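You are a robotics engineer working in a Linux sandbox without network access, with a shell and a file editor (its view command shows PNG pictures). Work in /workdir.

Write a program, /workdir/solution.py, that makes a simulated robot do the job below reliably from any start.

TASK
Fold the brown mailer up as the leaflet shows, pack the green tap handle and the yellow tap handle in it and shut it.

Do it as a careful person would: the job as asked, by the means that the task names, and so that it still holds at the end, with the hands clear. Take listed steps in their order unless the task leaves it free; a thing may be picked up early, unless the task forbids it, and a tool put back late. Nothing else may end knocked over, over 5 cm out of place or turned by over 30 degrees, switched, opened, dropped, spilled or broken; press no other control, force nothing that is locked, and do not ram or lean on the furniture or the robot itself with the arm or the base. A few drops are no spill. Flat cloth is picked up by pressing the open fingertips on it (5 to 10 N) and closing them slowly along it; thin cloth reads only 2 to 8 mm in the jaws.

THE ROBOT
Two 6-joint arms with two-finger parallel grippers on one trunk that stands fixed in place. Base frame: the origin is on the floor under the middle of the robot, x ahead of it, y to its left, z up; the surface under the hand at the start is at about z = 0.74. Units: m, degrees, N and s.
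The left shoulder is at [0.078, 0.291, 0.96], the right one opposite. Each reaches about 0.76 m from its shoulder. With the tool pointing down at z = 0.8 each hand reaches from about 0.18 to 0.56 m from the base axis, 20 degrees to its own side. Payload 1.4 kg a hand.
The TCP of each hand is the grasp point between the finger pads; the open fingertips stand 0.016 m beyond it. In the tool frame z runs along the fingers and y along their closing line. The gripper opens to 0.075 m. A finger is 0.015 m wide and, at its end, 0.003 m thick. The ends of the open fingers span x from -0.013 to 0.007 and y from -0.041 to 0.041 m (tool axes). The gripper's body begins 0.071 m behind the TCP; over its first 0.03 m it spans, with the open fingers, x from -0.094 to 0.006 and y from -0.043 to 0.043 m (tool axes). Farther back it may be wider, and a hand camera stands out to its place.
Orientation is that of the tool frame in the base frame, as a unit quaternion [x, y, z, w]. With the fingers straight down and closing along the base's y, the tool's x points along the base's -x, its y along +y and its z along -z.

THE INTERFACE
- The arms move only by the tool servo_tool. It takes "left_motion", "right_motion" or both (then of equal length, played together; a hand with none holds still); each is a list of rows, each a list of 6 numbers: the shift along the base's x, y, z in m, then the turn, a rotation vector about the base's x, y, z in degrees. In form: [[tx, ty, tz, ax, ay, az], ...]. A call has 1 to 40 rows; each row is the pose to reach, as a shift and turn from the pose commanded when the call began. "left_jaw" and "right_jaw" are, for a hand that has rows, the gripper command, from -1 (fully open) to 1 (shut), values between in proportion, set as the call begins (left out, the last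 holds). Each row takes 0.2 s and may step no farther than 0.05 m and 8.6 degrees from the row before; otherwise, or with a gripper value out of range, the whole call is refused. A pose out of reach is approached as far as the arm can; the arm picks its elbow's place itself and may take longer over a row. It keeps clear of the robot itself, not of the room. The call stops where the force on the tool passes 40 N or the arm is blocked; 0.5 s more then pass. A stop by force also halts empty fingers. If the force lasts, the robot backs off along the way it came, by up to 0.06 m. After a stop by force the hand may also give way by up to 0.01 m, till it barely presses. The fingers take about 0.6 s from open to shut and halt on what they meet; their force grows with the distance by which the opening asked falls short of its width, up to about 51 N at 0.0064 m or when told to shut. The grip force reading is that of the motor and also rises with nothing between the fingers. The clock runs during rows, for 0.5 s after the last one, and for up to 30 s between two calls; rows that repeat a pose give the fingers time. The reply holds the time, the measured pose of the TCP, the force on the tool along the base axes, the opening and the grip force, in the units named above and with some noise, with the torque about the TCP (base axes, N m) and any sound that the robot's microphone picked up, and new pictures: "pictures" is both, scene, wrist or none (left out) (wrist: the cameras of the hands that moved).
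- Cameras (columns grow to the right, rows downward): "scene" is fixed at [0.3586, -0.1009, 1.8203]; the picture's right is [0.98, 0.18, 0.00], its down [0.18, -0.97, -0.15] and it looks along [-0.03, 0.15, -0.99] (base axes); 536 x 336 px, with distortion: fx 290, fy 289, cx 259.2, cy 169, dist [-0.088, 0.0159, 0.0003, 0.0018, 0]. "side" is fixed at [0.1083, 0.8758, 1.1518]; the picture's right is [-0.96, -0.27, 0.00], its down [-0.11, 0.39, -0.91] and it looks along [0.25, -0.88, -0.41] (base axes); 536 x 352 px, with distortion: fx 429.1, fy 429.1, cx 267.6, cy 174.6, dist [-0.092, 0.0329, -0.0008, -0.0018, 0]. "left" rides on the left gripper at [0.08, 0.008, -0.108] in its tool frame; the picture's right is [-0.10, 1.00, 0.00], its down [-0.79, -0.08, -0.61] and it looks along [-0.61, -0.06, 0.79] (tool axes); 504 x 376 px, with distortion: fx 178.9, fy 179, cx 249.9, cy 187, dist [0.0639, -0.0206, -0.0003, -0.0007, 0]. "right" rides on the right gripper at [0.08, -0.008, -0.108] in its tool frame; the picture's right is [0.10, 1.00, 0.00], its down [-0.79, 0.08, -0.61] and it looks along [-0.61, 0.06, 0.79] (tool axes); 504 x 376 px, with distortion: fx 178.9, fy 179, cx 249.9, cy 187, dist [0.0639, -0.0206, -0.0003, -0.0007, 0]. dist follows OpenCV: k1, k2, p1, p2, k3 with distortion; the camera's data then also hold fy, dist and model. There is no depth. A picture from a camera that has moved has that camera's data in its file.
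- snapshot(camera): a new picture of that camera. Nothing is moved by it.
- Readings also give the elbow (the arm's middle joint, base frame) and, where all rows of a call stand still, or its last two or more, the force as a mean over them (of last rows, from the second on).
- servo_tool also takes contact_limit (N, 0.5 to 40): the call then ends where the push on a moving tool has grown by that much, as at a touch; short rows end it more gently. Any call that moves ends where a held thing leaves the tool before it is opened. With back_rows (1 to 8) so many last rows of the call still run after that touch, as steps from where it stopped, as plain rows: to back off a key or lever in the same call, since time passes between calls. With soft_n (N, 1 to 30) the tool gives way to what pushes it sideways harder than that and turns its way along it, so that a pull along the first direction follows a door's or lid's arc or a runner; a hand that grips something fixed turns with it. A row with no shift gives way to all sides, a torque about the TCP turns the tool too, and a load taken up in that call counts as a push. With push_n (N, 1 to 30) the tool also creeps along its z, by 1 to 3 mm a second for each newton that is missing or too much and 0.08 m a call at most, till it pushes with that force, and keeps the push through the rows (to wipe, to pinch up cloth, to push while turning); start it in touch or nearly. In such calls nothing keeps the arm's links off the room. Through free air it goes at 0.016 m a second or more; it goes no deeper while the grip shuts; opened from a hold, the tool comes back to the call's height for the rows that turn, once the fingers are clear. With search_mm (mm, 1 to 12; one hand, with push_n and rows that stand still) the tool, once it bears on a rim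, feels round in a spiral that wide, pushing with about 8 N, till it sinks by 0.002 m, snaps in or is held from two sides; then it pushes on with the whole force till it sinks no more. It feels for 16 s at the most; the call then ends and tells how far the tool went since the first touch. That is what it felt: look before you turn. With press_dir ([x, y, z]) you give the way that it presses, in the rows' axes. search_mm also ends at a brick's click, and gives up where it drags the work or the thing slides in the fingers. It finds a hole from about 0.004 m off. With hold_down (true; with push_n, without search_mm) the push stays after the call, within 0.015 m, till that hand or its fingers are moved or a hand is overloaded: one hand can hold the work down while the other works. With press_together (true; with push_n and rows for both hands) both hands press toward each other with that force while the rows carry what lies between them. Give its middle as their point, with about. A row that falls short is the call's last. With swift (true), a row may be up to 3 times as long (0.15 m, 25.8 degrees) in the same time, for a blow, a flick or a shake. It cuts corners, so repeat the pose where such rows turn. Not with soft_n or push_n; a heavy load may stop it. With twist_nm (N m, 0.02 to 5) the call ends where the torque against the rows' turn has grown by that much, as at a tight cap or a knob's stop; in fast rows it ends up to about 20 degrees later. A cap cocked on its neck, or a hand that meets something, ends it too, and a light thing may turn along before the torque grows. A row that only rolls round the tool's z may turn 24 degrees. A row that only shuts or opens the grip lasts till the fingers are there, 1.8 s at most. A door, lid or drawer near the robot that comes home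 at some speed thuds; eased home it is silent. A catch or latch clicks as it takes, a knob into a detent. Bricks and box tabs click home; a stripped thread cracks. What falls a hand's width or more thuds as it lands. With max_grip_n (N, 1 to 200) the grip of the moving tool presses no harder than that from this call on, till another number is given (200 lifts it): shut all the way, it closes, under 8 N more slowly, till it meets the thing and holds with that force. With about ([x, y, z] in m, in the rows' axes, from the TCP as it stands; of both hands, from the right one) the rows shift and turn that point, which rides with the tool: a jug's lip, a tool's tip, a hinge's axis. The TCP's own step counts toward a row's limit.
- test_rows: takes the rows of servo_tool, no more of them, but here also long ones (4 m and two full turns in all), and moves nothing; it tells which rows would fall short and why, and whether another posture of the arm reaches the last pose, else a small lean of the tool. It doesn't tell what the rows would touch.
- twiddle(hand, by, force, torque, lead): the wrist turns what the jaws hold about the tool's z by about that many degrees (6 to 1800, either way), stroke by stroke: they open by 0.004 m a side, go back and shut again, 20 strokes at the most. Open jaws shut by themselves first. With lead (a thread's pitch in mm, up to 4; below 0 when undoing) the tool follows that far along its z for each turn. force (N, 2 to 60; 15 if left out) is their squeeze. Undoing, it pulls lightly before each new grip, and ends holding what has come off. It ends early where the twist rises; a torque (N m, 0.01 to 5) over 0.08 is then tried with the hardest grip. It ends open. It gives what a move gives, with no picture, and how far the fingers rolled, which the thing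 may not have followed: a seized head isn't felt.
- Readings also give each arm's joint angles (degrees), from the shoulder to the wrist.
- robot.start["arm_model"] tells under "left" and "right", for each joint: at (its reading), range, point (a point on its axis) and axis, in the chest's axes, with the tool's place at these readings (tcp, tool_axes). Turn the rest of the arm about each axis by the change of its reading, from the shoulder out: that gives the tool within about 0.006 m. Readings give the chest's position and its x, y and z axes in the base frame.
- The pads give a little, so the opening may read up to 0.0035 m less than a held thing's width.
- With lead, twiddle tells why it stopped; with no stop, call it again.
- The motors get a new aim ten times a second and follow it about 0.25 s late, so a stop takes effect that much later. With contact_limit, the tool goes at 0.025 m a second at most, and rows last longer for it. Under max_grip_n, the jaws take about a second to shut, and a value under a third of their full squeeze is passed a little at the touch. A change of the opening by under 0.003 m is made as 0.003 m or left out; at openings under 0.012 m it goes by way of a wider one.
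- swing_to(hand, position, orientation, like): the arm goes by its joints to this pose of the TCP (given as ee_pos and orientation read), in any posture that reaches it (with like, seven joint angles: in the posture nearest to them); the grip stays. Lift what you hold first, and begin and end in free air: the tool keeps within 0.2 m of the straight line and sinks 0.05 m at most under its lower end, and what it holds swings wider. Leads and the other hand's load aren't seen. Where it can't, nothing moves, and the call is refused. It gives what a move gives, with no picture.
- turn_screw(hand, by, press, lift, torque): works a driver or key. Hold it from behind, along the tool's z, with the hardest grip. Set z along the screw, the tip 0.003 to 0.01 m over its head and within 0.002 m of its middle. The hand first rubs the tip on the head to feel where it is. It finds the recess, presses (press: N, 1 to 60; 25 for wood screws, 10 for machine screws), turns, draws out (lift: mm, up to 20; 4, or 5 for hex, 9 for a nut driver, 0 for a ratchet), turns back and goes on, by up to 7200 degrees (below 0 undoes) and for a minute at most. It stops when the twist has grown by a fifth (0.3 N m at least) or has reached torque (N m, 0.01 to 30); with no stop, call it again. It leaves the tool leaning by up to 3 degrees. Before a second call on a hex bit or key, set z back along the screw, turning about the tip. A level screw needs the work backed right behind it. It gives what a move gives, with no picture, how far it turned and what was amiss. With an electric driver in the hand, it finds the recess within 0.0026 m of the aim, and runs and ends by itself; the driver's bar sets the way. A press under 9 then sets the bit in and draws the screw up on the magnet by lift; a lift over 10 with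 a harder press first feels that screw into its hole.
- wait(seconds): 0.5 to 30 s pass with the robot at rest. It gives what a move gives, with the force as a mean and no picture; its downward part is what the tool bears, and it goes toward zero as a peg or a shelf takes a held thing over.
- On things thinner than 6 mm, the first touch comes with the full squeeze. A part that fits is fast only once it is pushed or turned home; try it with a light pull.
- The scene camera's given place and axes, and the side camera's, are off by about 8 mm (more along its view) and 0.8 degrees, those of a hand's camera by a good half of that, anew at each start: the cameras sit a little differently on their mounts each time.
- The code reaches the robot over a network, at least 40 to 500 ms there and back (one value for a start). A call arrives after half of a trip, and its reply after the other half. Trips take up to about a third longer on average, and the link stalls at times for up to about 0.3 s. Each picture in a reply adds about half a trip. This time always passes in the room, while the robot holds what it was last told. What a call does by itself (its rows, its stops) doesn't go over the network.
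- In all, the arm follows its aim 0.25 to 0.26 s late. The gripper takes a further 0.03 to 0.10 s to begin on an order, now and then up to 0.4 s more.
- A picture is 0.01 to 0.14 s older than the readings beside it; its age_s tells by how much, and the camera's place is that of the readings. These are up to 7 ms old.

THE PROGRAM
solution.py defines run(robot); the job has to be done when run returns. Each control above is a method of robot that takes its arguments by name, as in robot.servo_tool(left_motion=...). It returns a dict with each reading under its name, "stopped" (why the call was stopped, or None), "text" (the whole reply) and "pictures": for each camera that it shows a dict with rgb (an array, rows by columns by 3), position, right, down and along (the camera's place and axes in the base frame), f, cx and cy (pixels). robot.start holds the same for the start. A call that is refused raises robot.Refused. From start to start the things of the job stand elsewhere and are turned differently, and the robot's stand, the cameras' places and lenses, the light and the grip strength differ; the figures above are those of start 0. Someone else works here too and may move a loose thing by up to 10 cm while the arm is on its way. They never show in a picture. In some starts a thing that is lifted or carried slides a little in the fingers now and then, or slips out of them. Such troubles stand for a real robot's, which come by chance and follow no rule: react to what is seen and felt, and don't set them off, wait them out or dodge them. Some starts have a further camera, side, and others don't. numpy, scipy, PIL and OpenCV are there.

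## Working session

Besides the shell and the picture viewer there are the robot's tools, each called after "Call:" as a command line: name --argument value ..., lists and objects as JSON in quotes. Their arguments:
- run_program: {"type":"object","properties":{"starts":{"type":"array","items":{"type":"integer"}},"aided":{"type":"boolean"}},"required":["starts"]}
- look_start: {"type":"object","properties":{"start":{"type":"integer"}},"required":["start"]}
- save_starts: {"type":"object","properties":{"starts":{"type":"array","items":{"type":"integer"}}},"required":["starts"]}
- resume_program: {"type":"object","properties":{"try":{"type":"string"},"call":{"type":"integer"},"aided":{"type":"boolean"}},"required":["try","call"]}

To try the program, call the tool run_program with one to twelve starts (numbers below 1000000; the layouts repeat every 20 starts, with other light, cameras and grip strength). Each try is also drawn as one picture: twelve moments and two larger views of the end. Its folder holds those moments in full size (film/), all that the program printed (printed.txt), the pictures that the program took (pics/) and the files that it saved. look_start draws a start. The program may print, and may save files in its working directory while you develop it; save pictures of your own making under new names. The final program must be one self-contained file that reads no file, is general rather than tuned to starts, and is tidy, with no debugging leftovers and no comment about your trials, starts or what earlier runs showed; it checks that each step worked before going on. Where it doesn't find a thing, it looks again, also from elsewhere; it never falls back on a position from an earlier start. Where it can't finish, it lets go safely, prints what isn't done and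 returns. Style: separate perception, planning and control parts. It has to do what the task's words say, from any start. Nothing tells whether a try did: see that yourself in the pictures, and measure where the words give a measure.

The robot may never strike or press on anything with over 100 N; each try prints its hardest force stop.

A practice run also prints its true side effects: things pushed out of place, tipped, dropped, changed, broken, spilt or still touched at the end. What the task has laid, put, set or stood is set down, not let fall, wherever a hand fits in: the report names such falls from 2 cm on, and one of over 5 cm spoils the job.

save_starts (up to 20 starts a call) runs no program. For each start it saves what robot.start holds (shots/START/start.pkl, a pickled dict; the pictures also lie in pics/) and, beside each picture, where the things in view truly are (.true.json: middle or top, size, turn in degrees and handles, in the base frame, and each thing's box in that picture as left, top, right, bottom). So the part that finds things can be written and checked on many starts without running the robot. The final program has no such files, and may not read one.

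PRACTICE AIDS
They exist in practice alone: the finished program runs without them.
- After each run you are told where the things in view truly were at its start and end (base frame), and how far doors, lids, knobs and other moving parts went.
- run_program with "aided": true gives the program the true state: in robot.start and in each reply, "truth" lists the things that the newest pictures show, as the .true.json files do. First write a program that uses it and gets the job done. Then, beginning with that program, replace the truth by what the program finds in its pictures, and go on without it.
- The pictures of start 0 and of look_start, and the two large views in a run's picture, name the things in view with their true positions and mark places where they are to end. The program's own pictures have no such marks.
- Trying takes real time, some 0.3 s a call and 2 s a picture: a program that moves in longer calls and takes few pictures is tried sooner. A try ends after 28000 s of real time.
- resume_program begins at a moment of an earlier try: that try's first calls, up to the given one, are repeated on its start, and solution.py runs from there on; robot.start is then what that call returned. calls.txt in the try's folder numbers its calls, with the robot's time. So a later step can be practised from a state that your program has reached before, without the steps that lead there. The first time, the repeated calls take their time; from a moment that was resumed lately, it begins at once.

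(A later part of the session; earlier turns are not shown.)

```bash
cd /workdir; cat src/10_geometry.py src/37_tracking.py
```

```text
import re
from contextlib import suppress
from copy import copy
from functools import cached_property, lru_cache

import cv2
import numpy as np
from scipy.ndimage import gaussian_filter1d, map_coordinates
from scipy.optimize import least_squares
from scipy.sparse.csgraph import dijkstra
from scipy.spatial import ConvexHull, cKDTree


class Trouble(Exception):
    """A step cannot be done or did not work."""


class Unreachable(Trouble):
    """An arm cannot get to a pose."""


# ======================================================================================
# Geometry: lengths in mm, angles in degrees, poses as 4 x 4 matrices
# ======================================================================================

HANDS = ("left", "right")
SIDE = {"left": 1, "right": -1}
OTHER = {"left": "right", "right": "left"}
TABLE_Z = 740.0


def sin(angle):
    return np.sin(np.radians(angle))


def cos(angle):
    return np.cos(np.radians(angle))


def wrap(angle):
    return (angle + 180.0) % 360.0 - 180.0


def unit(v):
    v = np.asarray(v, float)
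    return v / (np.linalg.norm(v, axis=-1, keepdims=True) + 1e-12)


def rotation(vector):
    """Rotation matrix of a rotation vector."""
    return cv2.Rodrigues(np.radians(np.asarray(vector, float)))[0]


def rotation_vector(matrix):
    m = matrix[:3, :3]
    v = np.array([m[2, 1] - m[1, 2], m[0, 2] - m[2, 0], m[1, 0] - m[0, 1]]) / 2
    s, c = np.linalg.norm(v), (np.trace(m) - 1) / 2
    if c < -0.99:
        return np.degrees(cv2.Rodrigues(np.ascontiguousarray(m))[0].ravel())
    return np.degrees(v * (np.arctan2(s, c) / s if s > 1e-9 else 1.0))


def pose(matrix=None, position=(0, 0, 0)):
    t = np.eye(4)
    if matrix is not None:
        t[:3, :3] = matrix
    t[:3, 3] = position
    return t


def planar(x, y, yaw, z=TABLE_Z):
    return pose(rotation([0, 0, yaw]), (x, y, z))


def yaw_of(t):
    return np.degrees(np.arctan2(t[1, 0], t[0, 0]))


def place_of(t):
    return np.array([t[0, 3], t[1, 3], yaw_of(t)])


def turn_about(point, vector):
    r = rotation(vector)
    return pose(r, point - r @ point)


def inverse(t):
    return pose(t[:3, :3].T, -t[:3, :3].T @ t[:3, 3])


def carry(t, points):
    return np.asarray(points, float) @ t[:3, :3].T + t[:3, 3]


def axes(z, x):
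    """Tool axes with the fingers along z and the flat side of the fingers toward x."""
    z = unit(z)
    x = unit(np.asarray(x, float) - z * np.dot(x, z))
    return np.stack([x, np.cross(z, x), z], axis=1)


# ======================================================================================
# The mailer. Its frame: origin on the table under the middle of the floor panel,
# x toward the lid, y along the long side, z up.
# ======================================================================================

CARD = 3.0
FRONT_X, BACK_X, LID_X, TUCK_X, BLANK_END = -51.5, 51.5, 112.6, 212.2, 266.5
EAR_Y, WING_Y, OUTER_Y, TOP_Y, INNER_Y, RIM_Y = 99.9, 91.9, 103.3, 164.3, 171.1, 230.0
FRONT_EDGE = -113.0
CUT, FOLD = True, False


def mailer_panels():
    """name: (parent, point on the crease, axis of the crease, outline), parents first."""
    def whole(half, closing):
        back = [(x, -y, half[i - 1][2] if i else closing) for i, (x, y, _) in enumerate(half)]
        return half + back[::-1]

    panels = {
        "floor": (None, None, None, whole([(FRONT_X, OUTER_Y, FOLD), (BACK_X, OUTER_Y, FOLD)], FOLD)),
        "front": ("floor", (FRONT_X, 0), (0, 1), whole(
            [(-102.5, 2, CUT), (-104, 5.5, CUT), (-107.5, 9.3, CUT), (FRONT_EDGE, 11, CUT),
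             (FRONT_EDGE, EAR_Y, FOLD), (FRONT_X, EAR_Y, FOLD)], CUT)),
        "back": ("floor", (BACK_X, 0), (0, -1), whole([(BACK_X, EAR_Y, FOLD), (LID_X, EAR_Y, FOLD)], FOLD)),
        "lid": ("back", (LID_X, 0), (0, -1), whole([(LID_X, WING_Y, FOLD), (TUCK_X, WING_Y, FOLD)], FOLD)),
        "tuck": ("lid", (TUCK_X, 0), (0, -1), whole(
            [(TUCK_X, 88.5, CUT), (248, 88.5, CUT), (256, 85, CUT), (263, 78, CUT), (BLANK_END, 68, CUT)], FOLD)),
    }
    sided = {
        "front ear": ("front", EAR_Y, [(-111.5, EAR_Y, CUT), (-111, 123, CUT), (-96, 146, CUT), (-58, 146, CUT),
                                       (-55, 143, CUT), (-55, EAR_Y, FOLD)]),
        "back ear": ("back", EAR_Y, [(55, EAR_Y, CUT), (55, 143, CUT), (58, 146, CUT), (95, 146, CUT),
                                     (109.5, 124, CUT), (110.5, EAR_Y, FOLD)]),
        "wing": ("lid", WING_Y, [(115, WING_Y, CUT), (116, 101, CUT), (120, 112, CUT), (127, 122, CUT),
                                 (137, 131, CUT), (147, 138, CUT), (157, 144, CUT), (187, 144, CUT),
                                 (205.5, WING_Y, FOLD)]),
        "outer": ("floor", OUTER_Y, [(-52.5, OUTER_Y, CUT), (-52.5, TOP_Y, FOLD), (52.5, TOP_Y, CUT),
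                                     (52.5, OUTER_Y, FOLD)]),
        "top": ("outer", TOP_Y, [(-48.5, TOP_Y, CUT), (-48.3, INNER_Y, FOLD), (48.3, INNER_Y, CUT),
                                 (48.5, TOP_Y, FOLD)]),
        "inner": ("top", INNER_Y, [(-48.3, INNER_Y, CUT), (-46, RIM_Y, CUT), (-10, RIM_Y, CUT), (-9, 233.5, CUT),
                                   (9, 233.5, CUT), (10, RIM_Y, CUT), (46, RIM_Y, CUT), (48.3, INNER_Y, FOLD)]),
    }
    for hand, s in SIDE.items():
        for name, (parent, y, outline) in sided.items():
            parent = parent if parent in panels else f"{hand} {parent}"
            panels[f"{hand} {name}"] = (parent, (0, s * y), (s, 0), [(u, s * v, cut) for u, v, cut in outline])
    return panels


PANELS = mailer_panels()


def panel_poses(folds):
    """Where each panel is in the mailer's frame, as a move from its place in the flat blank."""
    poses = {}
    for name, (parent, point, axis, _) in PANELS.items():
        if parent is None:
            poses[name] = np.eye(4)
        else:
            poses[name] = poses[parent] @ turn_about(np.array([*point, CARD / 2]),
                                                     np.array([*axis, 0.0]) * folds.get(name, 0.0))
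    return poses


def fill(corners, spacing):
    """Points all over a polygon, and along its sides."""
    corners = np.array([c[:2] for c in corners], np.float32)
    grid = np.stack(np.meshgrid(*map(np.arange, corners.min(axis=0), corners.max(axis=0), [spacing] * 2)), axis=-1)
    points = [p for p in grid.reshape(-1, 2) if cv2.pointPolygonTest(corners, tuple(map(float, p)), False) > 0]
    for a, b in zip(corners, np.roll(corners, -1, axis=0)):
        points += list(np.linspace(a, b, int(np.linalg.norm(b - a) / spacing) + 1, endpoint=False))
    return np.array(points)


def at_height(points, z):
    return np.c_[points, np.full(len(points), z)]


def lattice(xs, ys):
    return np.stack(np.meshgrid(xs, ys), axis=-1).reshape(-1, 2)


PANEL_POINTS = {name: at_height(fill(panel[3], 5.0), CARD / 2) for name, panel in PANELS.items()}


def mailer_points(folds):
    return np.vstack([carry(t, PANEL_POINTS[name]) for name, t in panel_poses(folds).items()])


# ======================================================================================
# A tap handle. Its frame: origin on the table under its middle, x toward the paddle's end.
# The leaflet. Its frame: origin at the middle of its foot, x the way that it leans.
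# ======================================================================================

HANDLES = {"green": "left", "yellow": "right"}
HANDLE_TOP, HANDLE_WIDTH = 18.0, 35.0
HANDLE_PROFILE = np.array([(-75, 8), (-61, 8), (-60, 9.5), (-29, 9.8), (-1, 17), (68, 19), (75, 14)])
HANDLE_OUTLINE = np.vstack([HANDLE_PROFILE, HANDLE_PROFILE[::-1] * [1, -1]])
HANDLE_POINTS = np.vstack([at_height(fill(HANDLE_OUTLINE, 8.0), z) for z in (0, HANDLE_TOP)])
LEAFLET_WIDTH, LEAFLET_LENGTH, LEAFLET_LEAN = 420.0, 297.0, 25.0


def on_leaflet(points):
    """Points given by their way up the leaflet and across it."""
    return np.c_[points[:, 0] * sin(LEAFLET_LEAN), points[:, 1], points[:, 0] * cos(LEAFLET_LEAN)]


LEAFLET_POINTS = on_leaflet(lattice(np.linspace(0, LEAFLET_LENGTH, 31), np.linspace(-0.5, 0.5, 43) * LEAFLET_WIDTH))


NAMES = list(PANELS)


def descends(name, ancestor):
    return name is not None and (name == ancestor or descends(PANELS[name][0], ancestor))


def panel_edges(spacing=5.0):
    """Points along the outlines of all panels in the flat blank: their panels' numbers, places and directions."""
    rows = []
    for number, (_, _, _, outline) in enumerate(PANELS.values()):
        corners = np.array([c[:2] for c in outline], np.float32)
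        corners = corners[::int(np.sign(cv2.contourArea(corners, oriented=True)))]
        for a, b in zip(corners, np.roll(corners, -1, axis=0)):
            count = int(np.linalg.norm(b - a) / spacing)
            rows += [(number, *(a + (b - a) * (k + 0.5) / count), *unit(b - a)) for k in range(count)]
    rows = np.array(rows)
    return rows[:, 0].astype(int), at_height(rows[:, 1:3], CARD / 2), at_height(rows[:, 3:], 0.0)


RIDES = np.array([[descends(name, ancestor) for ancestor in NAMES] for name in NAMES])
EDGE_PANELS, EDGE_POINTS, EDGE_WAYS = panel_edges()


def first_hits(poses, rays):
    """The panel that each ray from a camera meets first (-1 for none), and after how many of its lengths."""
    origins = -np.einsum("kji,kj->ki", poses[:, :3, :3], poses[:, :3, 3])[:, None]
    ways = rays @ poses[:, :3, :3]
    lengths = (CARD / 2 - origins[..., 2]) / (ways[..., 2] + 1e-9)
    met = panel_at(origins + lengths[..., None] * ways) == np.arange(len(poses))[:, None]
    lengths = np.where(met & (lengths > 0), lengths, np.inf)
    return np.where(np.isfinite(lengths.min(axis=0)), lengths.argmin(axis=0), -1), lengths.min(axis=0)


class Sketch:
    """The edges of some of the mailer's panels as they should show in a view."""

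    def __init__(self, view, mailer, folds, shown):
        self.view = view
        self.poses = poses = mailer @ np.array(list(panel_poses(folds).values()))
        chosen = shown[EDGE_PANELS]
        panels = EDGE_PANELS[chosen]
        turns = poses[panels, :3, :3]
        points = np.einsum("nij,nj->ni", turns, EDGE_POINTS[chosen]) + poses[panels, :3, 3]
        ways = np.einsum("nij,nj->ni", turns, EDGE_WAYS[chosen])
        across = np.cross(unit(points), ways) * np.sign((points * turns[:, :, 2]).sum(axis=1, keepdims=True))
        outward, distances = -unit(across), np.linalg.norm(points, axis=1)
        points += turns[:, :, 2] * CARD / 2 * np.clip(4 * (outward * turns[:, :, 2]).sum(axis=1, keepdims=True), -1, 1)
        cover, lengths = first_hits(poses, points)
        beyond, _ = first_hits(poses, points + outward * (2 + 1.5 * distances / view.focal[0])[:, None])
        alike = np.abs((poses[beyond, :3, 2] * turns[:, :, 2]).sum(axis=1)) > cos(15)
        pixels = view.pixels(points)
        keep = ((points[:, 2] > 0.5 * distances) & (np.linalg.norm(across, axis=1) > 0.3)
                & ((cover == panels) | (lengths > 1 - 4 / distances)) & ((beyond < 0) | ~alike)
                & (sample(view.clear.astype(np.float32), pixels) > 0.9))
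        self.panels, self.points, self.outward = panels[keep], points[keep], outward[keep]
        self.pixels, self.normals = image_normals(view, self.points, ways[keep], self.outward)
        self.outermost = beyond[keep] < 0
        self.scale = np.abs(((view.pixels(self.points + self.outward) - self.pixels) * self.normals).sum(axis=1))

    def sharpness(self, offsets):
        """How clearly the picture has an edge so many pixels beside each point."""
        line = self.pixels[:, None] + self.normals[:, None] * offsets[..., None]
        slopes = cv2.remap(self.view.slopes, line.astype(np.float32), None, cv2.INTER_LINEAR)
        colour, shade = np.moveaxis((slopes.reshape(*line.shape, 2) * self.normals[:, None, None]).sum(axis=3), 2, 0)
        return np.where(self.outermost[:, None], -colour / 0.05, np.abs(shade) / 0.06)

    def score(self):
        """Above 0 as far as the picture has these edges, below 0 as far as it has not."""
        if not len(self.points):
            return 0.0
        sharpness = self.sharpness(np.maximum(self.scale, 0.7)[:, None] * [-1, 0, 1]).max(axis=1)
        return (np.clip(sharpness, 0, 1) - 0.5) @ (np.minimum(self.scale, 0.7) * np.where(self.outermost, 1, 0.6))

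    def offsets(self, reach):
        """How many mm outside of each point the picture's edge is, and the weight of that."""
        steps = np.linspace(-1, 1, 21)
        span = np.maximum(reach * self.scale, 1.5)
        share, height, k = strongest(self.sharpness(span[:, None] * steps) * (1 - 0.4 * steps ** 2), steps)
        weight = ramp(height, 0.3, 0.9) * (np.abs(share) < 0.85) * np.where(self.outermost, 1, 0.4)
        return share * span / self.scale, weight / (1.5 ** 2 + (0.8 / self.scale) ** 2)


CREASES = [(np.array([*point, CARD / 2]), np.array([*axis, 0.0])) for _, point, axis, _ in list(PANELS.values())[1:]]
ALL_PANELS = np.ones(len(NAMES), bool)
SIGHT_NOISE = np.array([0.6, 0.6, 0.6, 1.2, 1.2, 1.2])


def twist(point, axis):
    """The turn and the shift that a degree about an axis through this point makes."""
    return np.radians(np.r_[axis, np.cross(point, axis)])


FOLD_RANGES = {"front": (-3, 104), "back": (-3, 104), "lid": (-75, 98), "tuck": (-15, 120), "ear": (-20, 110),
               "wing": (-15, 130), "outer": (-3, 98), "top": (-6, 102), "inner": (-9, 112)}


class Tracker:
    """Fits the mailer's place and folds to some views of it, and allows for small errors of the hands' cameras."""

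    def __init__(self, views, place, folds, locked):
        self.views = views
        self.prior = np.r_[place_of(place), [folds[name] for name in NAMES[1:]], np.zeros(6 * len(views))]
        self.x = self.prior.copy()
        self.spread = np.r_[30, 30, 10, np.where(np.isin(NAMES[1:], list(locked)), 0.01, 4.0),
                            np.concatenate([SIGHT_NOISE * (0.1 if v.joints is None else 1) for v in views])]
        self.errors = np.arange(2 + len(NAMES), len(self.x)).reshape(-1, 6)

    @property
    def place(self):
        return planar(*self.x[:3])

    @property
    def folds(self):
        return dict(zip(NAMES[1:], self.x[3:]))

    def sketches(self, shown):
        return [Sketch(view, pose(None, error[3:]) @ turn_about(SIGHT_PIVOT, error[:3]) @ inverse(view.pose) @ self.place,
                       self.folds, shown) for view, error in zip(self.views, self.x[self.errors])]

    def score(self, shown):
        return sum(sketch.score() for sketch in self.sketches(shown))

    def jacobian(self, sketch, errors):
        """How far each edge point moves outward for a mm or a degree of each unknown."""
        mailer, turn = sketch.poses[0], inverse(sketch.view.pose)[:3, :3]
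        twists = np.zeros((len(self.x), 6))
        twists[:2, 3:], twists[2] = turn.T[:2], twist(mailer[:3, 3], turn[:, 2])
        twists[3:2 + len(NAMES)] = [twist(carry(t, point), t[:3, :3] @ axis)
                                    for t, (point, axis) in zip(sketch.poses[1:], CREASES)]
        twists[errors] = np.vstack([[twist(SIGHT_PIVOT, axis) for axis in np.eye(3)], np.eye(6)[3:]])
        jacobian = np.c_[np.cross(sketch.points, sketch.outward), sketch.outward] @ twists.T
        jacobian[:, 2:2 + len(NAMES)] *= RIDES[sketch.panels]
        return jacobian

    def refine(self, reaches, shown):
        """Draws the edges of these panels to the nearest ones in the pictures, within so many mm."""
        for reach in reaches:
            parts = [(self.jacobian(sketch, errors), *sketch.offsets(reach))
                     for sketch, errors in zip(self.sketches(shown), self.errors) if len(sketch.points)]
            if not parts:
                return
            jacobian, offsets, weights = map(np.concatenate, zip(*parts))
            step = np.zeros(len(self.x))
            for tolerance in (reach, reach / 2, reach / 3, reach / 3):
                trust = jacobian.T * weights / (1 + ((offsets - jacobian @ step) / max(tolerance, 1.5)) ** 2) / 3
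                step = np.linalg.solve(trust @ jacobian + np.diag(self.spread ** -2.0),
                                       trust @ offsets + (self.prior - self.x) / self.spread ** 2)
            self.x += step

    def seek(self, spans):
        """Goes to the place round about at which the card's colour fills the mailer's outline best."""
        patterns = []
        for sketch in self.sketches(ALL_PANELS):
            points, outward = sketch.points[sketch.outermost][::3], sketch.outward[sketch.outermost][::3]
            if len(points) > 5:
                points, weights = contrast(*(carry(inverse(sketch.poses[0]), points + way * outward) for way in (-9, 9)))
                patterns.append((sketch.view, sketch.view.card, points, weights * len(points)))
        if patterns:
            self.x[:3] = match(patterns, self.x[:3], spans, (12, 12, 5))[0]

    def scan(self, name):
        """Sets a fold to the angle at which the pictures have the most of the edges that turn with it."""
        k, angles, scores = 2 + NAMES.index(name), np.arange(*FOLD_RANGES[name.split()[-1]], 2.5), []
        for self.x[k] in angles:
            scores.append(self.score(RIDES[:, k - 2]) - 3 * min(abs(self.x[k] - self.prior[k]) / 20, 1))
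        self.x[k], self.spread[k] = angles[np.argmax(scores)], 20.0
        self.prior[k] = self.x[k]


def track(views, place, folds, doubtful, locked):
    """The mailer's place and folds, and how well they fit. Doubtful folds may stand at any angle."""
    doubtful = [name for name in NAMES if name in doubtful and name not in locked]
    shown = np.array([name not in locked or not name.endswith(("ear", "inner")) for name in NAMES])
    sure = shown & ~RIDES[:, np.isin(NAMES, doubtful) & (len(doubtful) < 4)].any(axis=1)
    near, far = (Tracker(views, place, folds, locked) for _ in range(2))
    far.seek((110, 110, 30))
    for tracker in (near, far):
        tracker.refine((10, 6, 4), sure)
    tracker = max(near, far, key=lambda t: t.score(sure))
    for name in doubtful:
        tracker.scan(name)
    tracker.refine((6, 4, 3), shown)
    return tracker.place, tracker.folds, tracker.score(shown)
```

```bash
cd /workdir; cat dev/aid.py; cat dev/dry.py; cat dev/e30.py; cat dev/design.py
```

```text
class Spy:
    """keeps the newest pictures and truth"""
    def __init__(s,robot): s.r=robot;s.start=robot.start;s.Refused=robot.Refused;s.pics={};s.T={};s.calls=0;s.t=0
    def __getattr__(s,n):
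        def f(**k):
            r=getattr(s.r,n)(**k);s.calls+=1;s.t=r.get('time_s',s.t)
            if n=='snapshot':
                c=k['camera'];p=dict(r['pictures'][c]);p['rgb']=cv2.imencode('.png',np.asarray(p['rgb'],np.uint8))[1];s.pics[c]=p;s.T.update(truth(r))
            elif r.get('stopped'): print('  STOP',r['stopped'][:100])
            elif 'out of reach' in r['text']: print('  REACH',[l for l in r['text'].split('\n') if 'reach' in l])
            return r
        return f
def short(folds,was=None):
    return ' '.join(f"{AB[k]}={a:.0f}" for k,a in folds.items() if abs(a-(was or {}).get(k,0))>(1.6 if was else .6))
def caller():
    fs=[f.name for f in traceback.extract_stack() if hasattr(Job,f.name) and f.name not in('survey','measure','look','go','follow','__init__','peek')]
    return fs[-1] if fs else '?'
class Traced(Rig):
    def move(s,paths,*a,**k):
        Rig.move(s,paths,*a,**k)
        if not k.get('free') and 'job' in NOW: NOW['job'].peek(list(paths)[0])
NOW={}
class Aided(Job):
    C=np.eye(4);n=0;last={}
    def log(s,kind,**d):
        spy=s.rig.robot;s.n+=1
        pickle.dump(dict(kind=kind,by=caller(),job=plain(s),pics=dict(spy.pics),T=dict(spy.T),**d),open('log%03d.pkl'%s.n,'wb'));spy.pics={};spy.T={}
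    def calibrate(s):
        spy=s.rig.robot;look=s.rig.look;V=[]
        def keep(c): v=look(c);V.append((c,spy.pics[c],v.joints,v.opening));return v
        s.rig.look=keep;before=plain(s.place)
        try: Job.calibrate(s)
        finally: del s.rig.look;s.log('cal',views=V,before=before)
        s.rig.look('scene')
        if 'brown mailer' in spy.T:
            t=true_place(spy.T);s.C=s.place@inverse(t);print('cal: place off',place_of(s.place)-place_of(t),'leaflet',place_of(s.leaflet))
    def measure(s,views,changed):
        spy=s.rig.robot;T=dict(spy.T);s.log('survey',changed=changed);F=true_folds(T);was=s.place;t0=time.process_time()
        place,folds,fit=track(views,s.place,s.folds,changed,s.locked)
        e=place_of(place)-place_of(s.C@true_place(T)) if 'brown mailer' in T else np.full(3,np.nan)
        bad=' '.join(f"{AB[k]}~{folds[k]:.0f}/{a:.0f}" for k,a in F.items() if abs(folds[k]-a)>3.5)
        print(f"{s.n} {caller()} c{spy.calls} {place_of(place).round(1).tolist()} d{(place_of(place)-place_of(was)).round().astype(int).tolist()} e{e.round(1).tolist()} fit{fit:.0f}",short(F,s.last),'|',bad);s.last={**s.last,**F}
        if fit<50: raise Trouble("the pictures do not show the mailer as it should be")
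        s.place,s.folds=place,folds
    def regauge(s,c,grasp):
        g=Job.regauge(s,c,grasp);T=s.rig.robot.T.get(c+' tap handle');a=s.rig.arms[HANDLES[c]]
        if T: print('  regauge',c,round(g[0,3],1),'true',(inverse(s.C@planar(T['centre'][0]*1000,T['centre'][1]*1000,T['yaw']))@a.pose)[:2,3].round(1),'o',round(a.opening,1))
        return g
    def peek(s,hand,force=False):
        if caller() not in TRACE and not force: return
        spy=s.rig.robot;spy.T={}
        for c in PEEK or (hand,): spy.snapshot(camera=c)
        F=true_folds(spy.T);P=place_of(inverse(s.place)@s.C@true_place(spy.T)).round() if 'brown mailer' in spy.T else np.zeros(3)
        I=lambda v:','.join(str(int(round(x))) for x in v);a=s.rig.arms[hand]
        print(f'  c{spy.calls}',hand[0],I(carry(s.local(hand,True),TIP)),'m'+I(a.miss),'p'+I(a.push),f'o{a.opening:.0f}','box'+I(P) if np.abs(P).max()>0 else '',short(F,s.last));s.last={**s.last,**F}
    def locate(s,c):
        Job.locate(s,c);T=s.rig.robot.T.get(c+' tap handle');s.log('handle',colour=c)
        if T: print(f'{s.n} {c}',place_of(s.handles[c]).round().tolist(),'off',wrap(place_of(s.handles[c])-place_of(s.C@planar(T['centre'][0]*1000,T['centre'][1]*1000,T['yaw']))).round(1).tolist())
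    def pinch(s,hand,what,*a):
        try: Job.pinch(s,hand,what,*a)
        finally: print('  pinch',what,round(s.rig.arms[hand].opening,1))
    def release(s):
        e=sys.exc_info()[1];print('  at',[f'{f.name}:{f.lineno}' for f in traceback.extract_tb(e.__traceback__)][1:]) if e else 0
        spy=s.rig.robot;spy.T={}
        for c in ('scene',*HANDS): spy.snapshot(camera=c)
        print('  state',short(true_folds(spy.T)));s.log('fail');Job.release(s)
import sys,builtins
def print(*a):
    line=' '.join(map(str,a));open('log.txt','a').write(line+'\n')
    if line.startswith(('Try','END','TROUBLE','CRASH')): builtins.print(line[:110])
TRACE=();PEEK=HANDS;GOES=HANDS;RESUME=None;UNTIL=99
def run(robot):
    spy=Spy(robot);first=0
    if RESUME:
        d=pickle.load(open('/workdir/runs/%s/step%02d.pkl'%RESUME,'rb'));job=unplain(d['job']);job.rig.robot=spy;first=RESUME[1];spy.calls=d['calls']
    else: job=Aided(Traced(spy))
    NOW["job"]=job
    for k,(what,step) in list(enumerate(STEPS))[first:UNTIL]:
        if k>first:
            job.rig.call('wait',seconds=0.5);pickle.dump(dict(job=plain(job),calls=spy.calls),open('step%02d.pkl'%k,'wb'))
        print(f'== {k} {what} call {spy.calls} t {spy.t:.0f}')
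        try:
            if not persist(job,what,getattr(Aided,step.__name__)): print('TROUBLE',k,what);return
        except Exception as e:
            print('CRASH',k,repr(e));print(traceback.format_exc());return
    print('END t',spy.t)
"""usage: dry.py start [leaflet x] : runs the job kinematically and reports tight spots"""
import sys,json
from base import *
import base
G=base.__dict__
def dry(st,leaf=None,first=1,until=99,force=None):
    S=load(st);T={}
    for f in glob.glob(f'/workdir/shots/{st}/pics/*.true.json'):
        for x in json.load(open(f))['things']: T[x['name']]=x
    class Fake: start=S
    worst={}
    class Dry(Rig):
        def call(s,*a,**k): s.clicks+=1;return s.reply
        def look(s,c): return None
        def play(s,aims,options): s.aims=aims
        def grip(s,h,o,**k): s.arms[h].opening=o;s.clicks+=1
        def move(s,paths,speed=30.,spin=6.,jaws=None,**k):
            for h,o in (jaws or {}).items(): s.arms[h].opening=o
            Q={h:s.arms[h].trace(subdivide(Step(s.arms[h].target,s.arms[h].push),p,speed,spin)) for h,p in paths.items()}
            Rig.move(s,paths,speed,spin,jaws,**{**k,'free':False});g=dict(arms=99,trunk=99,low=99,joint=99,leaf=99,handle=99)
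            for h in Q:
                a=s.arms[h];other=cKDTree(np.vstack(s.arms[OTHER[h]].parts));lf=cKDTree(carry(job.leaflet,LEAFLET_POINTS))
                hd=cKDTree(np.vstack([np.zeros((1,3))]+[carry(p,HANDLE_POINTS) for p in job.handles.values() if abs(p[1,3])>150]))
                for q,aim in zip(Q[h],s.aims[h]):
                    parts=arm_parts(a.chain,q,a.opening);P=np.vstack(parts[:6]+parts[7:])
                    for n,val in dict(arms=other.query(P,distance_upper_bound=30)[0].min(),leaf=lf.query(P,distance_upper_bound=40)[0].min(),handle=hd.query(P,distance_upper_bound=30)[0].min(),
                        trunk=min(trunk_distance(P).min(),trunk_distance(np.vstack(arm_parts(a.chain,aim,a.opening)[:6]+arm_parts(a.chain,aim,a.opening)[7:])).min()),joint=a.chain.margin(aim),low=np.vstack(parts[2:6]+parts[7:])[:,2].min()-TABLE_Z).items(): g[n]=min(g[n],val)
                a.q=a.goal.copy();a.aim=s.aims[h][-1]
            fr='/'.join(f.name for f in traceback.extract_stack() if hasattr(Job,f.name) and f.name not in('go','follow','travel','__init__'))+':'+str([f.lineno for f in traceback.extract_stack() if hasattr(Job,f.name) and f.name!='__init__'][0])
            for n,lim in dict(arms=10,trunk=5,low=10,joint=7,leaf=20,handle=15).items():
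                if g[n]<lim and not(n=='handle' and 'pa' in fr): worst.setdefault(fr,{});worst[fr][n]=round(min(g[n],worst[fr].get(n,99)))
    class J(Job):
        def look(s,c): return None
        def measure(s,*a): pass
        def locate(s,c): pass
        def regauge(s,c,g): return g
        def pinch(s,h,w,*a): s.rig.arms[h].opening=35 if 'handle' in w else 2
    job=J(Dry(Fake));job.place=true_place(T);job.leaflet=planar(leaf or LEAF[st],LEAFY[st],0)
    job.handles={c:planar(*np.array(T[c+' tap handle']['centre'][:2])*1000,T[c+' tap handle']['yaw']) for c in HANDLES}
    for h,a in job.rig.arms.items(): a.q=a.chain.posture(aside(h),a.q);a.give_in()
    if force:
        st=(st,*force);job.handles={c:berths(h)[0][1] for c,h in HANDLES.items()};job.place=planar(*force);J.slide=lambda s,*x,**k:None
        if first>4: job.folds.update({'back':72,'lid':-35,'right wing':22,'front':28})
        if first>8: job.folds.update(BOX)
    for k,(what,step) in list(enumerate(STEPS))[first:until]:
        t0=time.time()
        try: step(job)
        except Trouble as e: print(st,k,'TROUBLE',e,[f'{f.name}:{f.lineno}' for f in traceback.extract_tb(e.__traceback__)][1:]);break
        finally:
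            for fr,w in worst.items(): print(st,k,fr,w)
            worst.clear()
LEAF=[593,605,595,708,616,607,611,599,621,733,781,619,613,611,713,596,609,607,606,605]
LEAFY=[122,-20,-31,19,-9,-46,-197,76,61,-115,-54,-147,-85,-38,86,20,-165,43,139,-167]
if __name__=='__main__':
    a=sys.argv[1:]
    for st in eval(a[0]+','): dry(st,*map(eval,a[1:]))
from e28 import *
for wall,xs,w in(('back',(305,350),78),('front',(420,440),77)):
    behind,fold,back=ear_moves(wall,w);keys=between(EAR_KEYS[wall],8)
    L=[('in',shifted(behind.pose,(0,35,10)),keys[0][0]),('behind',behind.pose,keys[0][0])]+[('f',s.pose,k[0]) for s,k in list(zip(fold,keys))[::3]+[(fold[-1],[160])]]+[('b',back[-1].pose,88),('out',shifted(back[-1].pose,(0,25,12)),88)]
    for n,t,e in L:
        print(wall,n,round(e),carry(t,TIP).round(),fmt(worst([gaps(t,0,folds_of(wall,w+4*cos(e),e,wg),x,other=hold,near=12,leaf=x+(275 if wall=='back' else 168)) for x,wg in zip(xs,(0,22))]),16))
# front wall op against folded back ears
b,over,back=front_wall_moves(28)
F={'back':72,'lid':-35,'left back ear':88,'right back ear':88}
for s in over[::4]+over[-1:]+back[::4]: print(carry(s.pose,TIP).round(),fmt({k:v for k,v in gaps(s.pose,0,F,426,leaf=600).items() if 'back' in k},25),end='; ')
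h=touching(HOLDS["floor's back"][0],np.array([24,20,3])).pose;print('\nhold',fmt(gaps(h,0,F,426,leaf=600)))
for bw in(66,72,80):
  for f in(140,150,156):
    P=panel_poses({**F,'back':bw,'front':f});print(bw,f,round(panel_gap('left back ear',P['left back ear'],np.vstack([carry(P[k],PANEL_POINTS[k]) for k in('front','left front ear')])).min()-1.5,1),end='; ')
"""offline clearance tool; the acting hand is the left one, the holder the right one (mirrored pose)"""
from base import *
from scipy.optimize import minimize
from scipy.ndimage import distance_transform_edt as edt
class Shape:
    """What an arm fills of the room at some joint angles."""

    def __init__(self, chain, q, opening):
        self.hand = carry(chain.forward(q), hand_cloud(int(round(opening / 5)) * 5))
        self.middles, self.radii = link_balls(chain, q)

    def gap(self, other):
        tree = cKDTree(other.hand)
        return min(tree.query(self.hand, distance_upper_bound=60)[0].min(),
                   (tree.query(self.middles)[0] - self.radii).min(),
                   (cKDTree(self.hand).query(other.middles)[0] - other.radii).min(),
                   (np.linalg.norm(self.middles[:, None] - other.middles, axis=2)
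                    - self.radii[:, None] - other.radii).min())

    def gap_to(self, distance):
        """The gap to a thing, given the function for the distance of points from it."""
        return min(distance(self.hand).min(), (distance(self.middles[8:]) - self.radii[8:]).min())


S0=load(3);ARM={h:Arm(h,S0) for h in HANDS}
SDF={}
for n,(_,_,_,o) in PANELS.items():
    m=np.zeros((1280,1280),np.uint8);cv2.fillPoly(m,[np.int32(np.round((np.array([c[:2] for c in o])+320)*2))],1)
    SDF[n]=((edt(1-m)-edt(m))/2).astype(np.float32)
def panel_gap(name,t,P):
    p=carry(inverse(t),P);ij=np.clip(np.round((p[:,:2]+320)*2).astype(int),0,1279)
    a=SDF[name][ij[:,1],ij[:,0]];b=np.abs(p[:,2]-1.5)-1.5
    return np.hypot(np.maximum(a,0),np.maximum(b,0))+np.minimum(np.maximum(a,b),0)
att=leaning
MIR=np.diag([1.,-1,1,1])
def mirror(t): return MIR@t@MIR
@lru_cache
def dense(o):
    return np.vstack([hand_cloud(o),box_points((-94,-43,-88),(6,43,-58),5),box_points((68,-20,-122),(94,20,-95),5)])
def ik(h,t,seed=None):
    ch=ARM[h].chain
    for sd in ([seed] if seed is not None else [])+[ARM[h].q,ARM[h].q*[0,1,1,.3,1,0]]:
        q=ch.solve(t,sd)
        if q is not None and ch.margin(q)>-40: return q
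def crossing(name,t,T,o):
    """depth by which a panel cuts through the solid hand"""
    c=np.array([[*p[:2],1.5] for p in PANELS[name][3]])
    return 0
def gaps(tool,o,folds,x,other=None,skip=(),leaf=None,y=0,near=14,root=np.eye(4),pushes=None):
    M=planar(x,y,0);c=dense(int(o));P=carry(tool,c);g={}
    far=c[:,2]<16-near
    for n,t in panel_poses(folds).items():
        if n in skip: continue
        d=panel_gap(n,root@t,P[far]).min()
        if d<25: g[n]=d
    g['table']=P[c[:,2]<-20,2].min()
    if pushes:
        k=(c[:,2]<2)&(c[:,2]>-12);g['side']=-carry(inverse(root@panel_poses(folds)[pushes]),P[k])[:,2].max()+6
    q=ik('left',M@tool)
    if q is None: g['joint']=-50;return g
    sh=Shape(ARM['left'].chain,q,o);g['joint']=ARM['left'].chain.margin(q);g['trunk']=sh.gap_to(trunk_distance)
    g['table']=min(g['table'],(sh.middles[:,2]-sh.radii).min()-740)
    leaf=leaf or max(580,x+275)
    g['leaf']=sh.gap_to(lambda p:np.maximum((leaf-p[:,0])*cos(25)+(p[:,2]-740)*sin(25),p[:,2]-1010))
    if other is not None:
        q2=ik('right',M@mirror(other[0]))
        g['arm']=sh.gap(Shape(ARM['right'].chain,q2,other[1])) if q2 is not None else -99
    return g
def fmt(g,lim=20): return ' '.join(f"{k.replace('left ','L').replace('right ','R')}={v:.0f}" for k,v in sorted(g.items(),key=lambda kv:kv[1]) if v<lim)
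def worst(gs): return {k:min(g[k] for g in gs if k in g) for k in {k for g in gs for k in g}}
def report(label,tool,o,folds,xs,**k): print(label,fmt(worst([gaps(tool,o,folds,x,**k) for x in xs])))
def best(label,make,start,o,folds,xs,pull=0.002,**k):
    def cost(p):
        g=worst([gaps(make(*p),o,folds,x,**k) for x in xs])
        return sum(np.exp(-min(v,40)/5) for v in g.values())+pull*((p-start)**2).sum()/100
    start=np.array(start,float)
    r=minimize(cost,start,method='Nelder-Mead',options=dict(initial_simplex=np.vstack([start,start+12*np.eye(len(start))]),maxfev=120,xatol=1,fatol=1e-3))
    report(f'{label} {np.round(r.x).astype(int).tolist()}:',make(*r.x),o,folds,xs,**k);return r.x
```

```bash
cd /workdir; cat dev/e28.py; for s in 103 104; do echo "#### $s"; awk '/^== 11/,/^== 12/' runs/080_start$s/log.txt | cut -c1-150 | head -120; done
```

```text
from design import *
def folds_of(wall,w,e,wing):
    F={'back':75,'front':76,'lid':-35,'left wing':wing,'left back ear':-10,'left front ear':0}
    if wall=='back': F['front']=28
    else: F['left back ear']=88
    F[wall]=w;F[f'left {wall} ear']=e;return F
hold=(touching(HOLDS["floor's side"][0],np.array([0,55,3])).pose,0)
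def G(wall,e,lean,up=14,out=36,clear=0,xs=(424,440)):
    gs=[]
    if wall=='back': xs=(305,350)
    for w,wing,x in ((76 if e<100 else 68,0,xs[0]),(82 if e<100 else 72,22,xs[1])):
        F=folds_of(wall,w,e,wing);spot=((BACK_X+up) if wall=='back' else FRONT_X-up,EAR_Y+out)
        t=pushing(f'left {wall} ear',F,spot,lean,0,clear).pose
        gs.append(gaps(t,0,F,x,other=hold,near=12,leaf=x+(275 if wall=='back' else 168)))
    return worst(gs)
def opt(wall,e,start,**k):
    def cost(p):
        g=G(wall,e,p,**k);return sum(np.exp(-min(v*(2 if 'ear' in n and wall in n else 1),40)/6) for n,v in g.items())+0.003*((p-start)**2).sum()/100
    start=np.array(start,float)
    r=minimize(cost,start,method='Nelder-Mead',options=dict(initial_simplex=np.vstack([start,start+12*np.eye(3)]),maxfev=70,xatol=1,fatol=1e-3))
    print(wall,e,np.round(r.x).astype(int).tolist(),fmt(G(wall,e,r.x,**k)))
if __name__=='__main__':
    for wall in('front','back'):
        for k in EAR_KEYS[wall]: print('old',wall,k[:4],fmt(G(wall,max(k[0],-10),k[1:4],22,30)))
    for e,s in((0,(35,-35,85)),(30,(40,-30,95)),(60,(42,-15,100)),(90,(42,0,100)),(125,(38,15,88)),(160,(30,22,82))): opt('front',e,s)
    for e,s in((-10,(62,10,10)),(-10,(45,10,60)),(30,(60,5,20)),(60,(55,-5,40)),(90,(45,-18,70)),(125,(35,-30,80)),(160,(28,-28,95))): opt('back',e,s)
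#### 103
== 11 fold the wings call 803 t 1358
  c809 l 90,136,99 m-1,-3,-1 p0,0,0 o54 box2,0,0 
  c811 l 81,134,96 m1,-1,2 p-1,0,0 o54 box2,0,0 Lw=5
  c813 l 76,131,99 m0,1,1 p-1,-1,1 o54 box2,0,1 Lw=8
  c815 l 71,129,102 m-2,0,-1 p-2,0,1 o54 box2,0,1 Lw=10
  c817 l 67,127,102 m-4,-1,0 p-1,-1,0 o54 box2,0,1 Lw=14
  c819 l 59,122,102 m-2,-1,0 p-3,-1,1 o54 box2,0,1 Lw=20
  c821 l 53,117,103 m0,-1,0 p-3,-2,1 o54 box2,0,1 Lw=28
  c823 l 54,112,104 m-5,-1,-1 p-1,-2,0 o54 box2,0,1 Lw=26
  c825 l 53,106,106 m-6,-3,-2 p-2,-3,0 o54 box2,0,1 Lw=29
  c827 l 48,99,104 m-3,-2,0 p-3,-3,0 o54 box2,0,1 Lw=62
  c829 l 56,97,106 m-9,-7,-2 p0,-3,0 o54 box2,0,1 Lw=50
  c831 l 62,87,109 m-14,-4,-5 p-1,-5,0 o54 box2,-1,0 Lw=32
  c833 l 64,75,109 m-12,1,-6 p-1,-4,0 o54 box2,-1,1 lid=18 Lw=30
  c835 l 67,74,109 m-12,0,-6 p2,-3,0 o54 box2,-1,1 
  c837 l 68,70,106 m-9,-2,-4 p-1,-1,0 o54 box2,-1,1 
  c839 l 70,64,104 m-6,-1,-3 p0,-1,0 o54 box1,-1,1 
  c841 l 61,63,103 m-10,-2,0 p0,0,0 o34 box1,-1,1 
  c843 l 59,63,104 m-4,-2,-1 p0,0,0 o18 box1,-1,1 lid=8
  c845 l 57,62,105 m-1,-1,-2 p0,0,0 o0 box1,-1,1 lid=5
  pinch a folded wing 0.0
Try 1 to fold the wings: the left fingers did not get hold of a folded wing.
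  at ['fold_wings:2255', 'fold_wing:2240', 'pinch:2425', 'pinch:1813']
  state F=91 lid=5 Lbe=90 Lo=90 Lt=85 Li=94 Lw=30 Rbe=90 Rfe=90 Ro=90 Rt=83 Ri=97
65 take_stock c862 [370.0, 1.5, 1.4] d[-3, 0, 3] e[-0.8, 0.0, -0.4] fit365 tuck=39 | 
66 fold_wings c865 [370.0, 1.5, 1.4] d[0, 0, 0] e[-0.8, -0.0, -0.4] fit365  | 
  pinch the near wall 2.5
67 fold_wings c879 [372.5, 4.2, -1.1] d[-4, 0, 0] e[-1.3, -0.2, -0.9] fit219 lid=1 | Rw~15/18
  c883 l 83,135,104 m-1,-2,0 p0,0,0 o54 box1,0,1 
  c885 l 74,133,101 m1,0,2 p-1,0,0 o54 box1,0,1 
  c887 l 66,131,102 m2,1,1 p-1,-1,0 o54 box1,0,1 
  c889 l 61,128,102 m1,2,1 p-1,-1,0 o54 box1,0,1 
  c891 l 53,124,100 m3,2,3 p-1,-1,0 o54 box1,0,1 Lw=40
  c893 l 50,121,102 m0,0,0 p-1,0,1 o54 box1,0,1 Lw=45
  c895 l 47,116,102 m-1,0,0 p-1,-1,1 o54 box1,0,1 Lw=53
  c897 l 43,109,101 m0,1,2 p-1,-2,0 o54 box1,0,1 Lw=65
  c899 l 40,103,102 m-1,1,0 p-1,-2,1 o54 box1,0,1 Lw=75
  c901 l 37,97,102 m1,0,0 p-1,-1,1 o54 box1,0,1 Lw=86
  c903 l 39,87,102 m1,3,0 p0,-3,0 o54 box1,0,1 Lw=100
  c905 l 46,84,103 m-4,-1,-1 p1,-2,1 o54 box2,0,1 lid=-1 Lw=107
  c907 l 46,77,103 m0,-1,-1 p0,-1,1 o54 box2,0,1 Lw=116
  c909 l 53,69,106 m-4,1,-3 p2,-2,0 o54 box2,0,1 lid=-4 Lw=130
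  c911 l 57,66,105 m-2,-1,-2 p1,-1,0 o54 box2,0,1 Lw=138
  c913 l 61,63,105 m-3,-1,-2 p1,-2,0 o54 box2,0,1 Lw=144
  c915 l 46,64,101 m-2,-3,2 p0,0,0 o34 box2,0,1 Lw=136
  c917 l 46,63,101 m2,-3,2 p0,0,0 o18 box2,0,1 lid=-0 Lw=153
  c919 l 48,63,101 m0,-2,2 p0,0,0 o6 box2,0,1 lid=2 Lw=172
  pinch a folded wing 5.7
  c922 l 48,65,102 m1,-1,1 p0,0,0 o54 box2,0,1 lid=-0 Lw=134
  c924 l 43,113,104 m0,0,-1 p0,0,0 o54 box2,0,1 Lw=96
68 fold_wing c929 [372.1, 3.7, -1.1] d[0, -1, 0] e[-2.7, -0.7, -0.9] fit207  | Rw~14/18
69 fold_wings c936 [373.8, 3.9, -0.5] d[2, 0, 1] e[-1.0, -0.5, -0.3] fit366  | 
  pinch the near wall 2.5
70 fold_wings c950 [374.2, -3.4, 1.3] d[-2, 1, 0] e[-1.4, 0.2, 0.5] fit241  | 
  c956 r 85,134,104 m-1,1,-1 p0,0,0 o54 box1,0,0 
  c958 r 73,132,101 m4,-1,1 p-1,0,0 o54 box1,0,0 
  c960 r 68,130,103 m2,-1,0 p0,0,0 o54 box1,0,0 Rw=21
  c962 r 64,129,102 m-1,-1,1 p0,1,0 o54 box1,0,0 Rw=26
  c964 r 54,123,100 m3,-3,3 p-1,1,0 o54 box1,0,0 Rw=40
  c966 r 52,121,103 m0,-1,0 p-1,1,1 o54 box1,0,0 Rw=43
  c968 r 48,116,104 m-1,0,-1 p-1,1,1 o54 box1,0,0 Rw=50
  c970 r 44,108,103 m-1,-2,0 p-1,2,0 o54 box1,0,0 Rw=62
  c972 r 42,103,102 m-1,-1,0 p-1,2,0 o54 box1,0,0 Rw=74
  c974 r 38,96,103 m2,-1,0 p-1,1,1 o54 box1,0,0 Rw=90
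  c976 r 38,86,101 m3,-4,2 p0,3,0 o54 box1,0,0 Rw=104
  c978 r 47,84,104 m-4,1,-1 p1,1,1 o54 box1,0,0 lid=-2 Rw=111
  c980 r 48,76,103 m-1,0,0 p1,1,1 o54 box1,0,0 Rw=122
  c982 r 54,68,103 m-3,-2,-1 p2,2,0 o54 box1,0,0 Rw=136
  c984 r 60,65,104 m-4,0,-2 p1,1,1 o54 box1,0,0 lid=-6 Rw=144
  c986 r 62,63,104 m-3,1,-1 p0,0,1 o54 box1,0,0 Rw=146
  c988 r 45,62,100 m0,1,2 p0,0,0 o34 box1,0,0 Rw=140
  c990 r 46,62,100 m3,1,2 p0,0,0 o18 box1,0,0 lid=-2 Rw=155
  c992 r 49,62,101 m1,1,2 p0,0,0 o6 box1,0,0 Rw=172
  pinch a folded wing 6.3
  c995 r 50,64,101 m1,-1,2 p0,0,0 o54 box1,0,0 Rw=139
  c997 r 45,113,103 m-1,0,0 p0,0,0 o54 box1,0,0 Rw=96
71 fold_wing c1002 [373.9, -3.7, 0.9] d[0, 0, 0] e[-1.8, -0.0, 0.1] fit256  | 
== 12 shut the lid call 1010 t 1604
#### 104
== 11 fold the wings call 906 t 1461
  c912 l 91,136,98 m-2,-3,0 p0,0,0 o54 box2,1,1 
  c914 l 83,134,96 m0,-1,3 p-1,0,0 o54 box2,1,1 Lw=6
  c916 l 76,132,98 m0,0,1 p-2,-1,1 o54 box1,1,1 Lw=8
  c918 l 71,129,102 m-2,1,-2 p-2,-1,1 o54 box1,1,1 Lw=11
  c920 l 66,128,102 m-3,-2,0 p-1,-1,0 o54 box1,1,1 Lw=15
  c922 l 60,122,103 m-2,0,-1 p-2,-2,0 o54 box1,1,1 Lw=21
  c924 l 54,117,103 m-1,-1,0 p-2,-2,0 o54 box1,1,1 Lw=27
  c926 l 54,113,105 m-4,-2,-1 p-1,-2,0 o54 box1,1,1 lid=13
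  c928 l 54,106,105 m-7,-2,-1 p-1,-3,0 o54 box1,1,1 lid=15 Lw=30
  c930 l 53,103,106 m-8,-6,-2 p-3,-3,0 o54 box1,1,1 Lw=33
  c932 l 61,95,108 m-14,-5,-4 p1,-3,0 o54 box1,0,1 Lw=24
  c934 l 62,82,109 m-12,1,-5 p-2,-3,0 o54 box0,1,1 Lw=14
  c936 l 63,79,108 m-10,-3,-5 p-1,-2,0 o54 box0,1,1 
  c938 l 67,74,107 m-12,-1,-5 p2,-3,0 o54 box0,1,1 lid=16
  c940 l 68,68,104 m-8,-1,-2 p-1,-1,0 o54 box0,1,1 
  c942 l 71,65,103 m-6,-3,-2 p0,-1,0 o54 box0,1,1 lid=14
  c944 l 61,64,103 m-9,-3,0 p0,0,0 o34 box0,1,1 
  c946 l 59,63,104 m-4,-2,-1 p0,0,0 o18 box0,1,1 lid=7 tuck=39
  c948 l 58,63,103 m-2,-2,-1 p0,0,0 o0 box0,1,1 lid=5
  pinch a folded wing 0.0
Try 1 to fold the wings: the left fingers did not get hold of a folded wing.
  at ['fold_wings:2255', 'fold_wing:2240', 'pinch:2425', 'pinch:1813']
  state F=90 lid=5 tuck=39 Lbe=90 Lo=90 Lt=83 Li=96 Lw=14 Rbe=90 Ro=90 Rt=83 Ri=96
75 take_stock c965 [371.0, 4.5, 3.5] d[-2, 4, 4] e[-1.6, 0.3, -0.1] fit349 lid=3 | 
76 fold_wings c968 [371.0, 4.5, 3.5] d[0, 0, 0] e[-1.6, 0.3, -0.1] fit351  | 
  pinch the near wall 2.4
77 fold_wings c982 [374.8, 3.7, -0.8] d[-1, 0, 0] e[-0.8, -0.5, -0.5] fit209  | 
  c988 l 82,135,106 m-1,-2,-1 p0,0,0 o54 box1,1,0 
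  c990 l 68,133,101 m5,-1,4 p-1,0,0 o54 box1,1,0 
  c992 l 68,132,105 m-1,0,-1 p0,-1,0 o54 box1,1,0 
  c994 l 62,130,103 m-2,-1,0 p0,-2,0 o54 box1,1,0 Lw=22
  c996 l 53,128,101 m1,-2,2 p-1,-1,0 o54 box1,1,0 Lw=30
  c998 l 48,123,102 m0,-1,1 p-1,-2,0 o54 box1,1,0 Lw=40
  c1000 l 46,115,103 m-1,2,-1 p-1,-3,0 o54 box1,1,0 Lw=50
  c1002 l 42,111,102 m-1,-1,0 p-1,-2,0 o54 box1,1,0 lid=13 Lw=59
  c1004 l 37,103,101 m1,1,1 p-1,-3,0 o54 box1,1,0 Lw=77
  c1006 l 35,95,103 m1,2,-1 p0,-3,0 o54 box1,1,0 lid=5 Lw=91
  c1008 l 37,87,104 m1,2,-2 p1,-3,0 o54 box1,1,0 lid=1 Lw=102
  c1010 l 44,83,104 m-4,0,-2 p1,-2,0 o54 box1,1,0 lid=-1 Lw=110
  c1012 l 46,78,103 m-3,-2,-1 p1,-2,0 o54 box1,1,0 Lw=118
  c1014 l 55,70,108 m-7,1,-6 p2,-2,0 o54 box1,1,0 lid=-7 Lw=132
  c1016 l 56,66,105 m-3,-1,-2 p1,-1,0 o54 box1,1,0 Lw=137
  c1018 l 57,64,105 m-1,-1,-2 p0,-1,0 o54 box1,1,0 Lw=140
  c1020 l 42,65,101 m0,-4,1 p0,0,0 o34 box1,1,0 lid=-3 Lw=136
  c1022 l 46,64,102 m0,-3,0 p0,0,0 o18 box1,1,0 lid=-1 Lw=154
  c1024 l 46,64,103 m1,-3,0 p0,0,0 o6 box1,1,0 lid=3 Lw=172
  pinch a folded wing 5.8
  c1027 l 47,65,104 m1,0,-1 p0,0,0 o54 box1,0,0 lid=0 Lw=136
  c1029 l 44,113,105 m-2,0,-3 p0,0,0 o54 box1,1,0 Lw=95
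78 fold_wing c1034 [374.1, 3.1, -0.8] d[-1, -1, 0] e[-1.5, -1.2, -0.4] fit221  | 
79 fold_wings c1041 [375.7, 4.2, -0.6] d[2, 1, 0] e[-0.9, -0.0, -0.2] fit371  | 
  pinch the near wall 2.4
80 fold_wings c1055 [373.6, -5.1, 1.0] d[-2, -1, 0] e[-1.0, -0.4, 0.3] fit244  | 
  c1061 r 82,133,103 m1,0,0 p0,0,0 o54 box1,-1,0 
  c1063 r 73,132,101 m4,-1,2 p-1,0,0 o54 box1,-1,0 
  c1065 r 68,131,102 m2,-1,1 p0,1,0 o54 box1,-1,0 Rw=23
  c1067 r 63,129,102 m0,-1,1 p0,1,0 o54 box1,-1,0 Rw=29
  c1069 r 54,124,101 m3,-2,2 p-1,1,0 o54 box1,-1,0 Rw=42
  c1071 r 50,122,103 m1,0,0 p-1,1,1 o54 box1,-1,0 Rw=45
  c1073 r 48,116,104 m-1,-1,-1 p-1,1,0 o54 box1,-1,0 Rw=51
  c1075 r 42,107,102 m1,-3,1 p-1,2,0 o54 box1,-1,0 lid=11 Rw=66
  c1077 r 40,102,103 m1,-1,0 p-1,1,1 o54 box1,-1,0 Rw=77
  c1079 r 38,96,101 m1,-1,1 p0,1,0 o54 box1,-1,0 lid=5 Rw=90
  c1081 r 39,86,102 m1,-4,1 p1,3,0 o54 box1,-1,0 lid=0 Rw=105
  c1083 r 46,83,105 m-3,0,-2 p0,1,1 o54 box1,0,0 lid=-2 Rw=110
  c1085 r 46,76,103 m0,0,0 p0,1,1 o54 box1,0,0 Rw=120
  c1087 r 56,69,105 m-5,-2,-3 p2,2,0 o54 box1,0,0 lid=-6 Rw=133
  c1089 r 58,65,104 m-2,0,-2 p1,1,0 o54 box1,0,0 Rw=139
  c1091 r 61,63,104 m-2,0,-1 p1,1,0 o54 box1,0,0 Rw=144
  c1093 r 43,63,98 m1,2,4 p0,0,0 o34 box1,0,0 lid=-4 Rw=137
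  c1095 r 47,62,100 m1,1,3 p0,0,0 o18 box1,0,0 lid=-2 Rw=156
  c1097 r 48,62,101 m1,1,2 p0,0,0 o6 box1,-1,0 lid=1 Rw=172
  pinch a folded wing 6.0
  c1100 r 50,65,102 m1,0,0 p0,0,0 o54 box1,-1,0 lid=-2 Rw=137
  c1102 r 45,112,104 m-1,-1,-1 p0,0,0 o54 box1,-1,0 Rw=95
81 fold_wing c1107 [373.0, -5.5, 0.8] d[-1, 0, 0] e[-1.5, 0.3, 0.2] fit244  | 
== 12 shut the lid call 1115 t 1697
```

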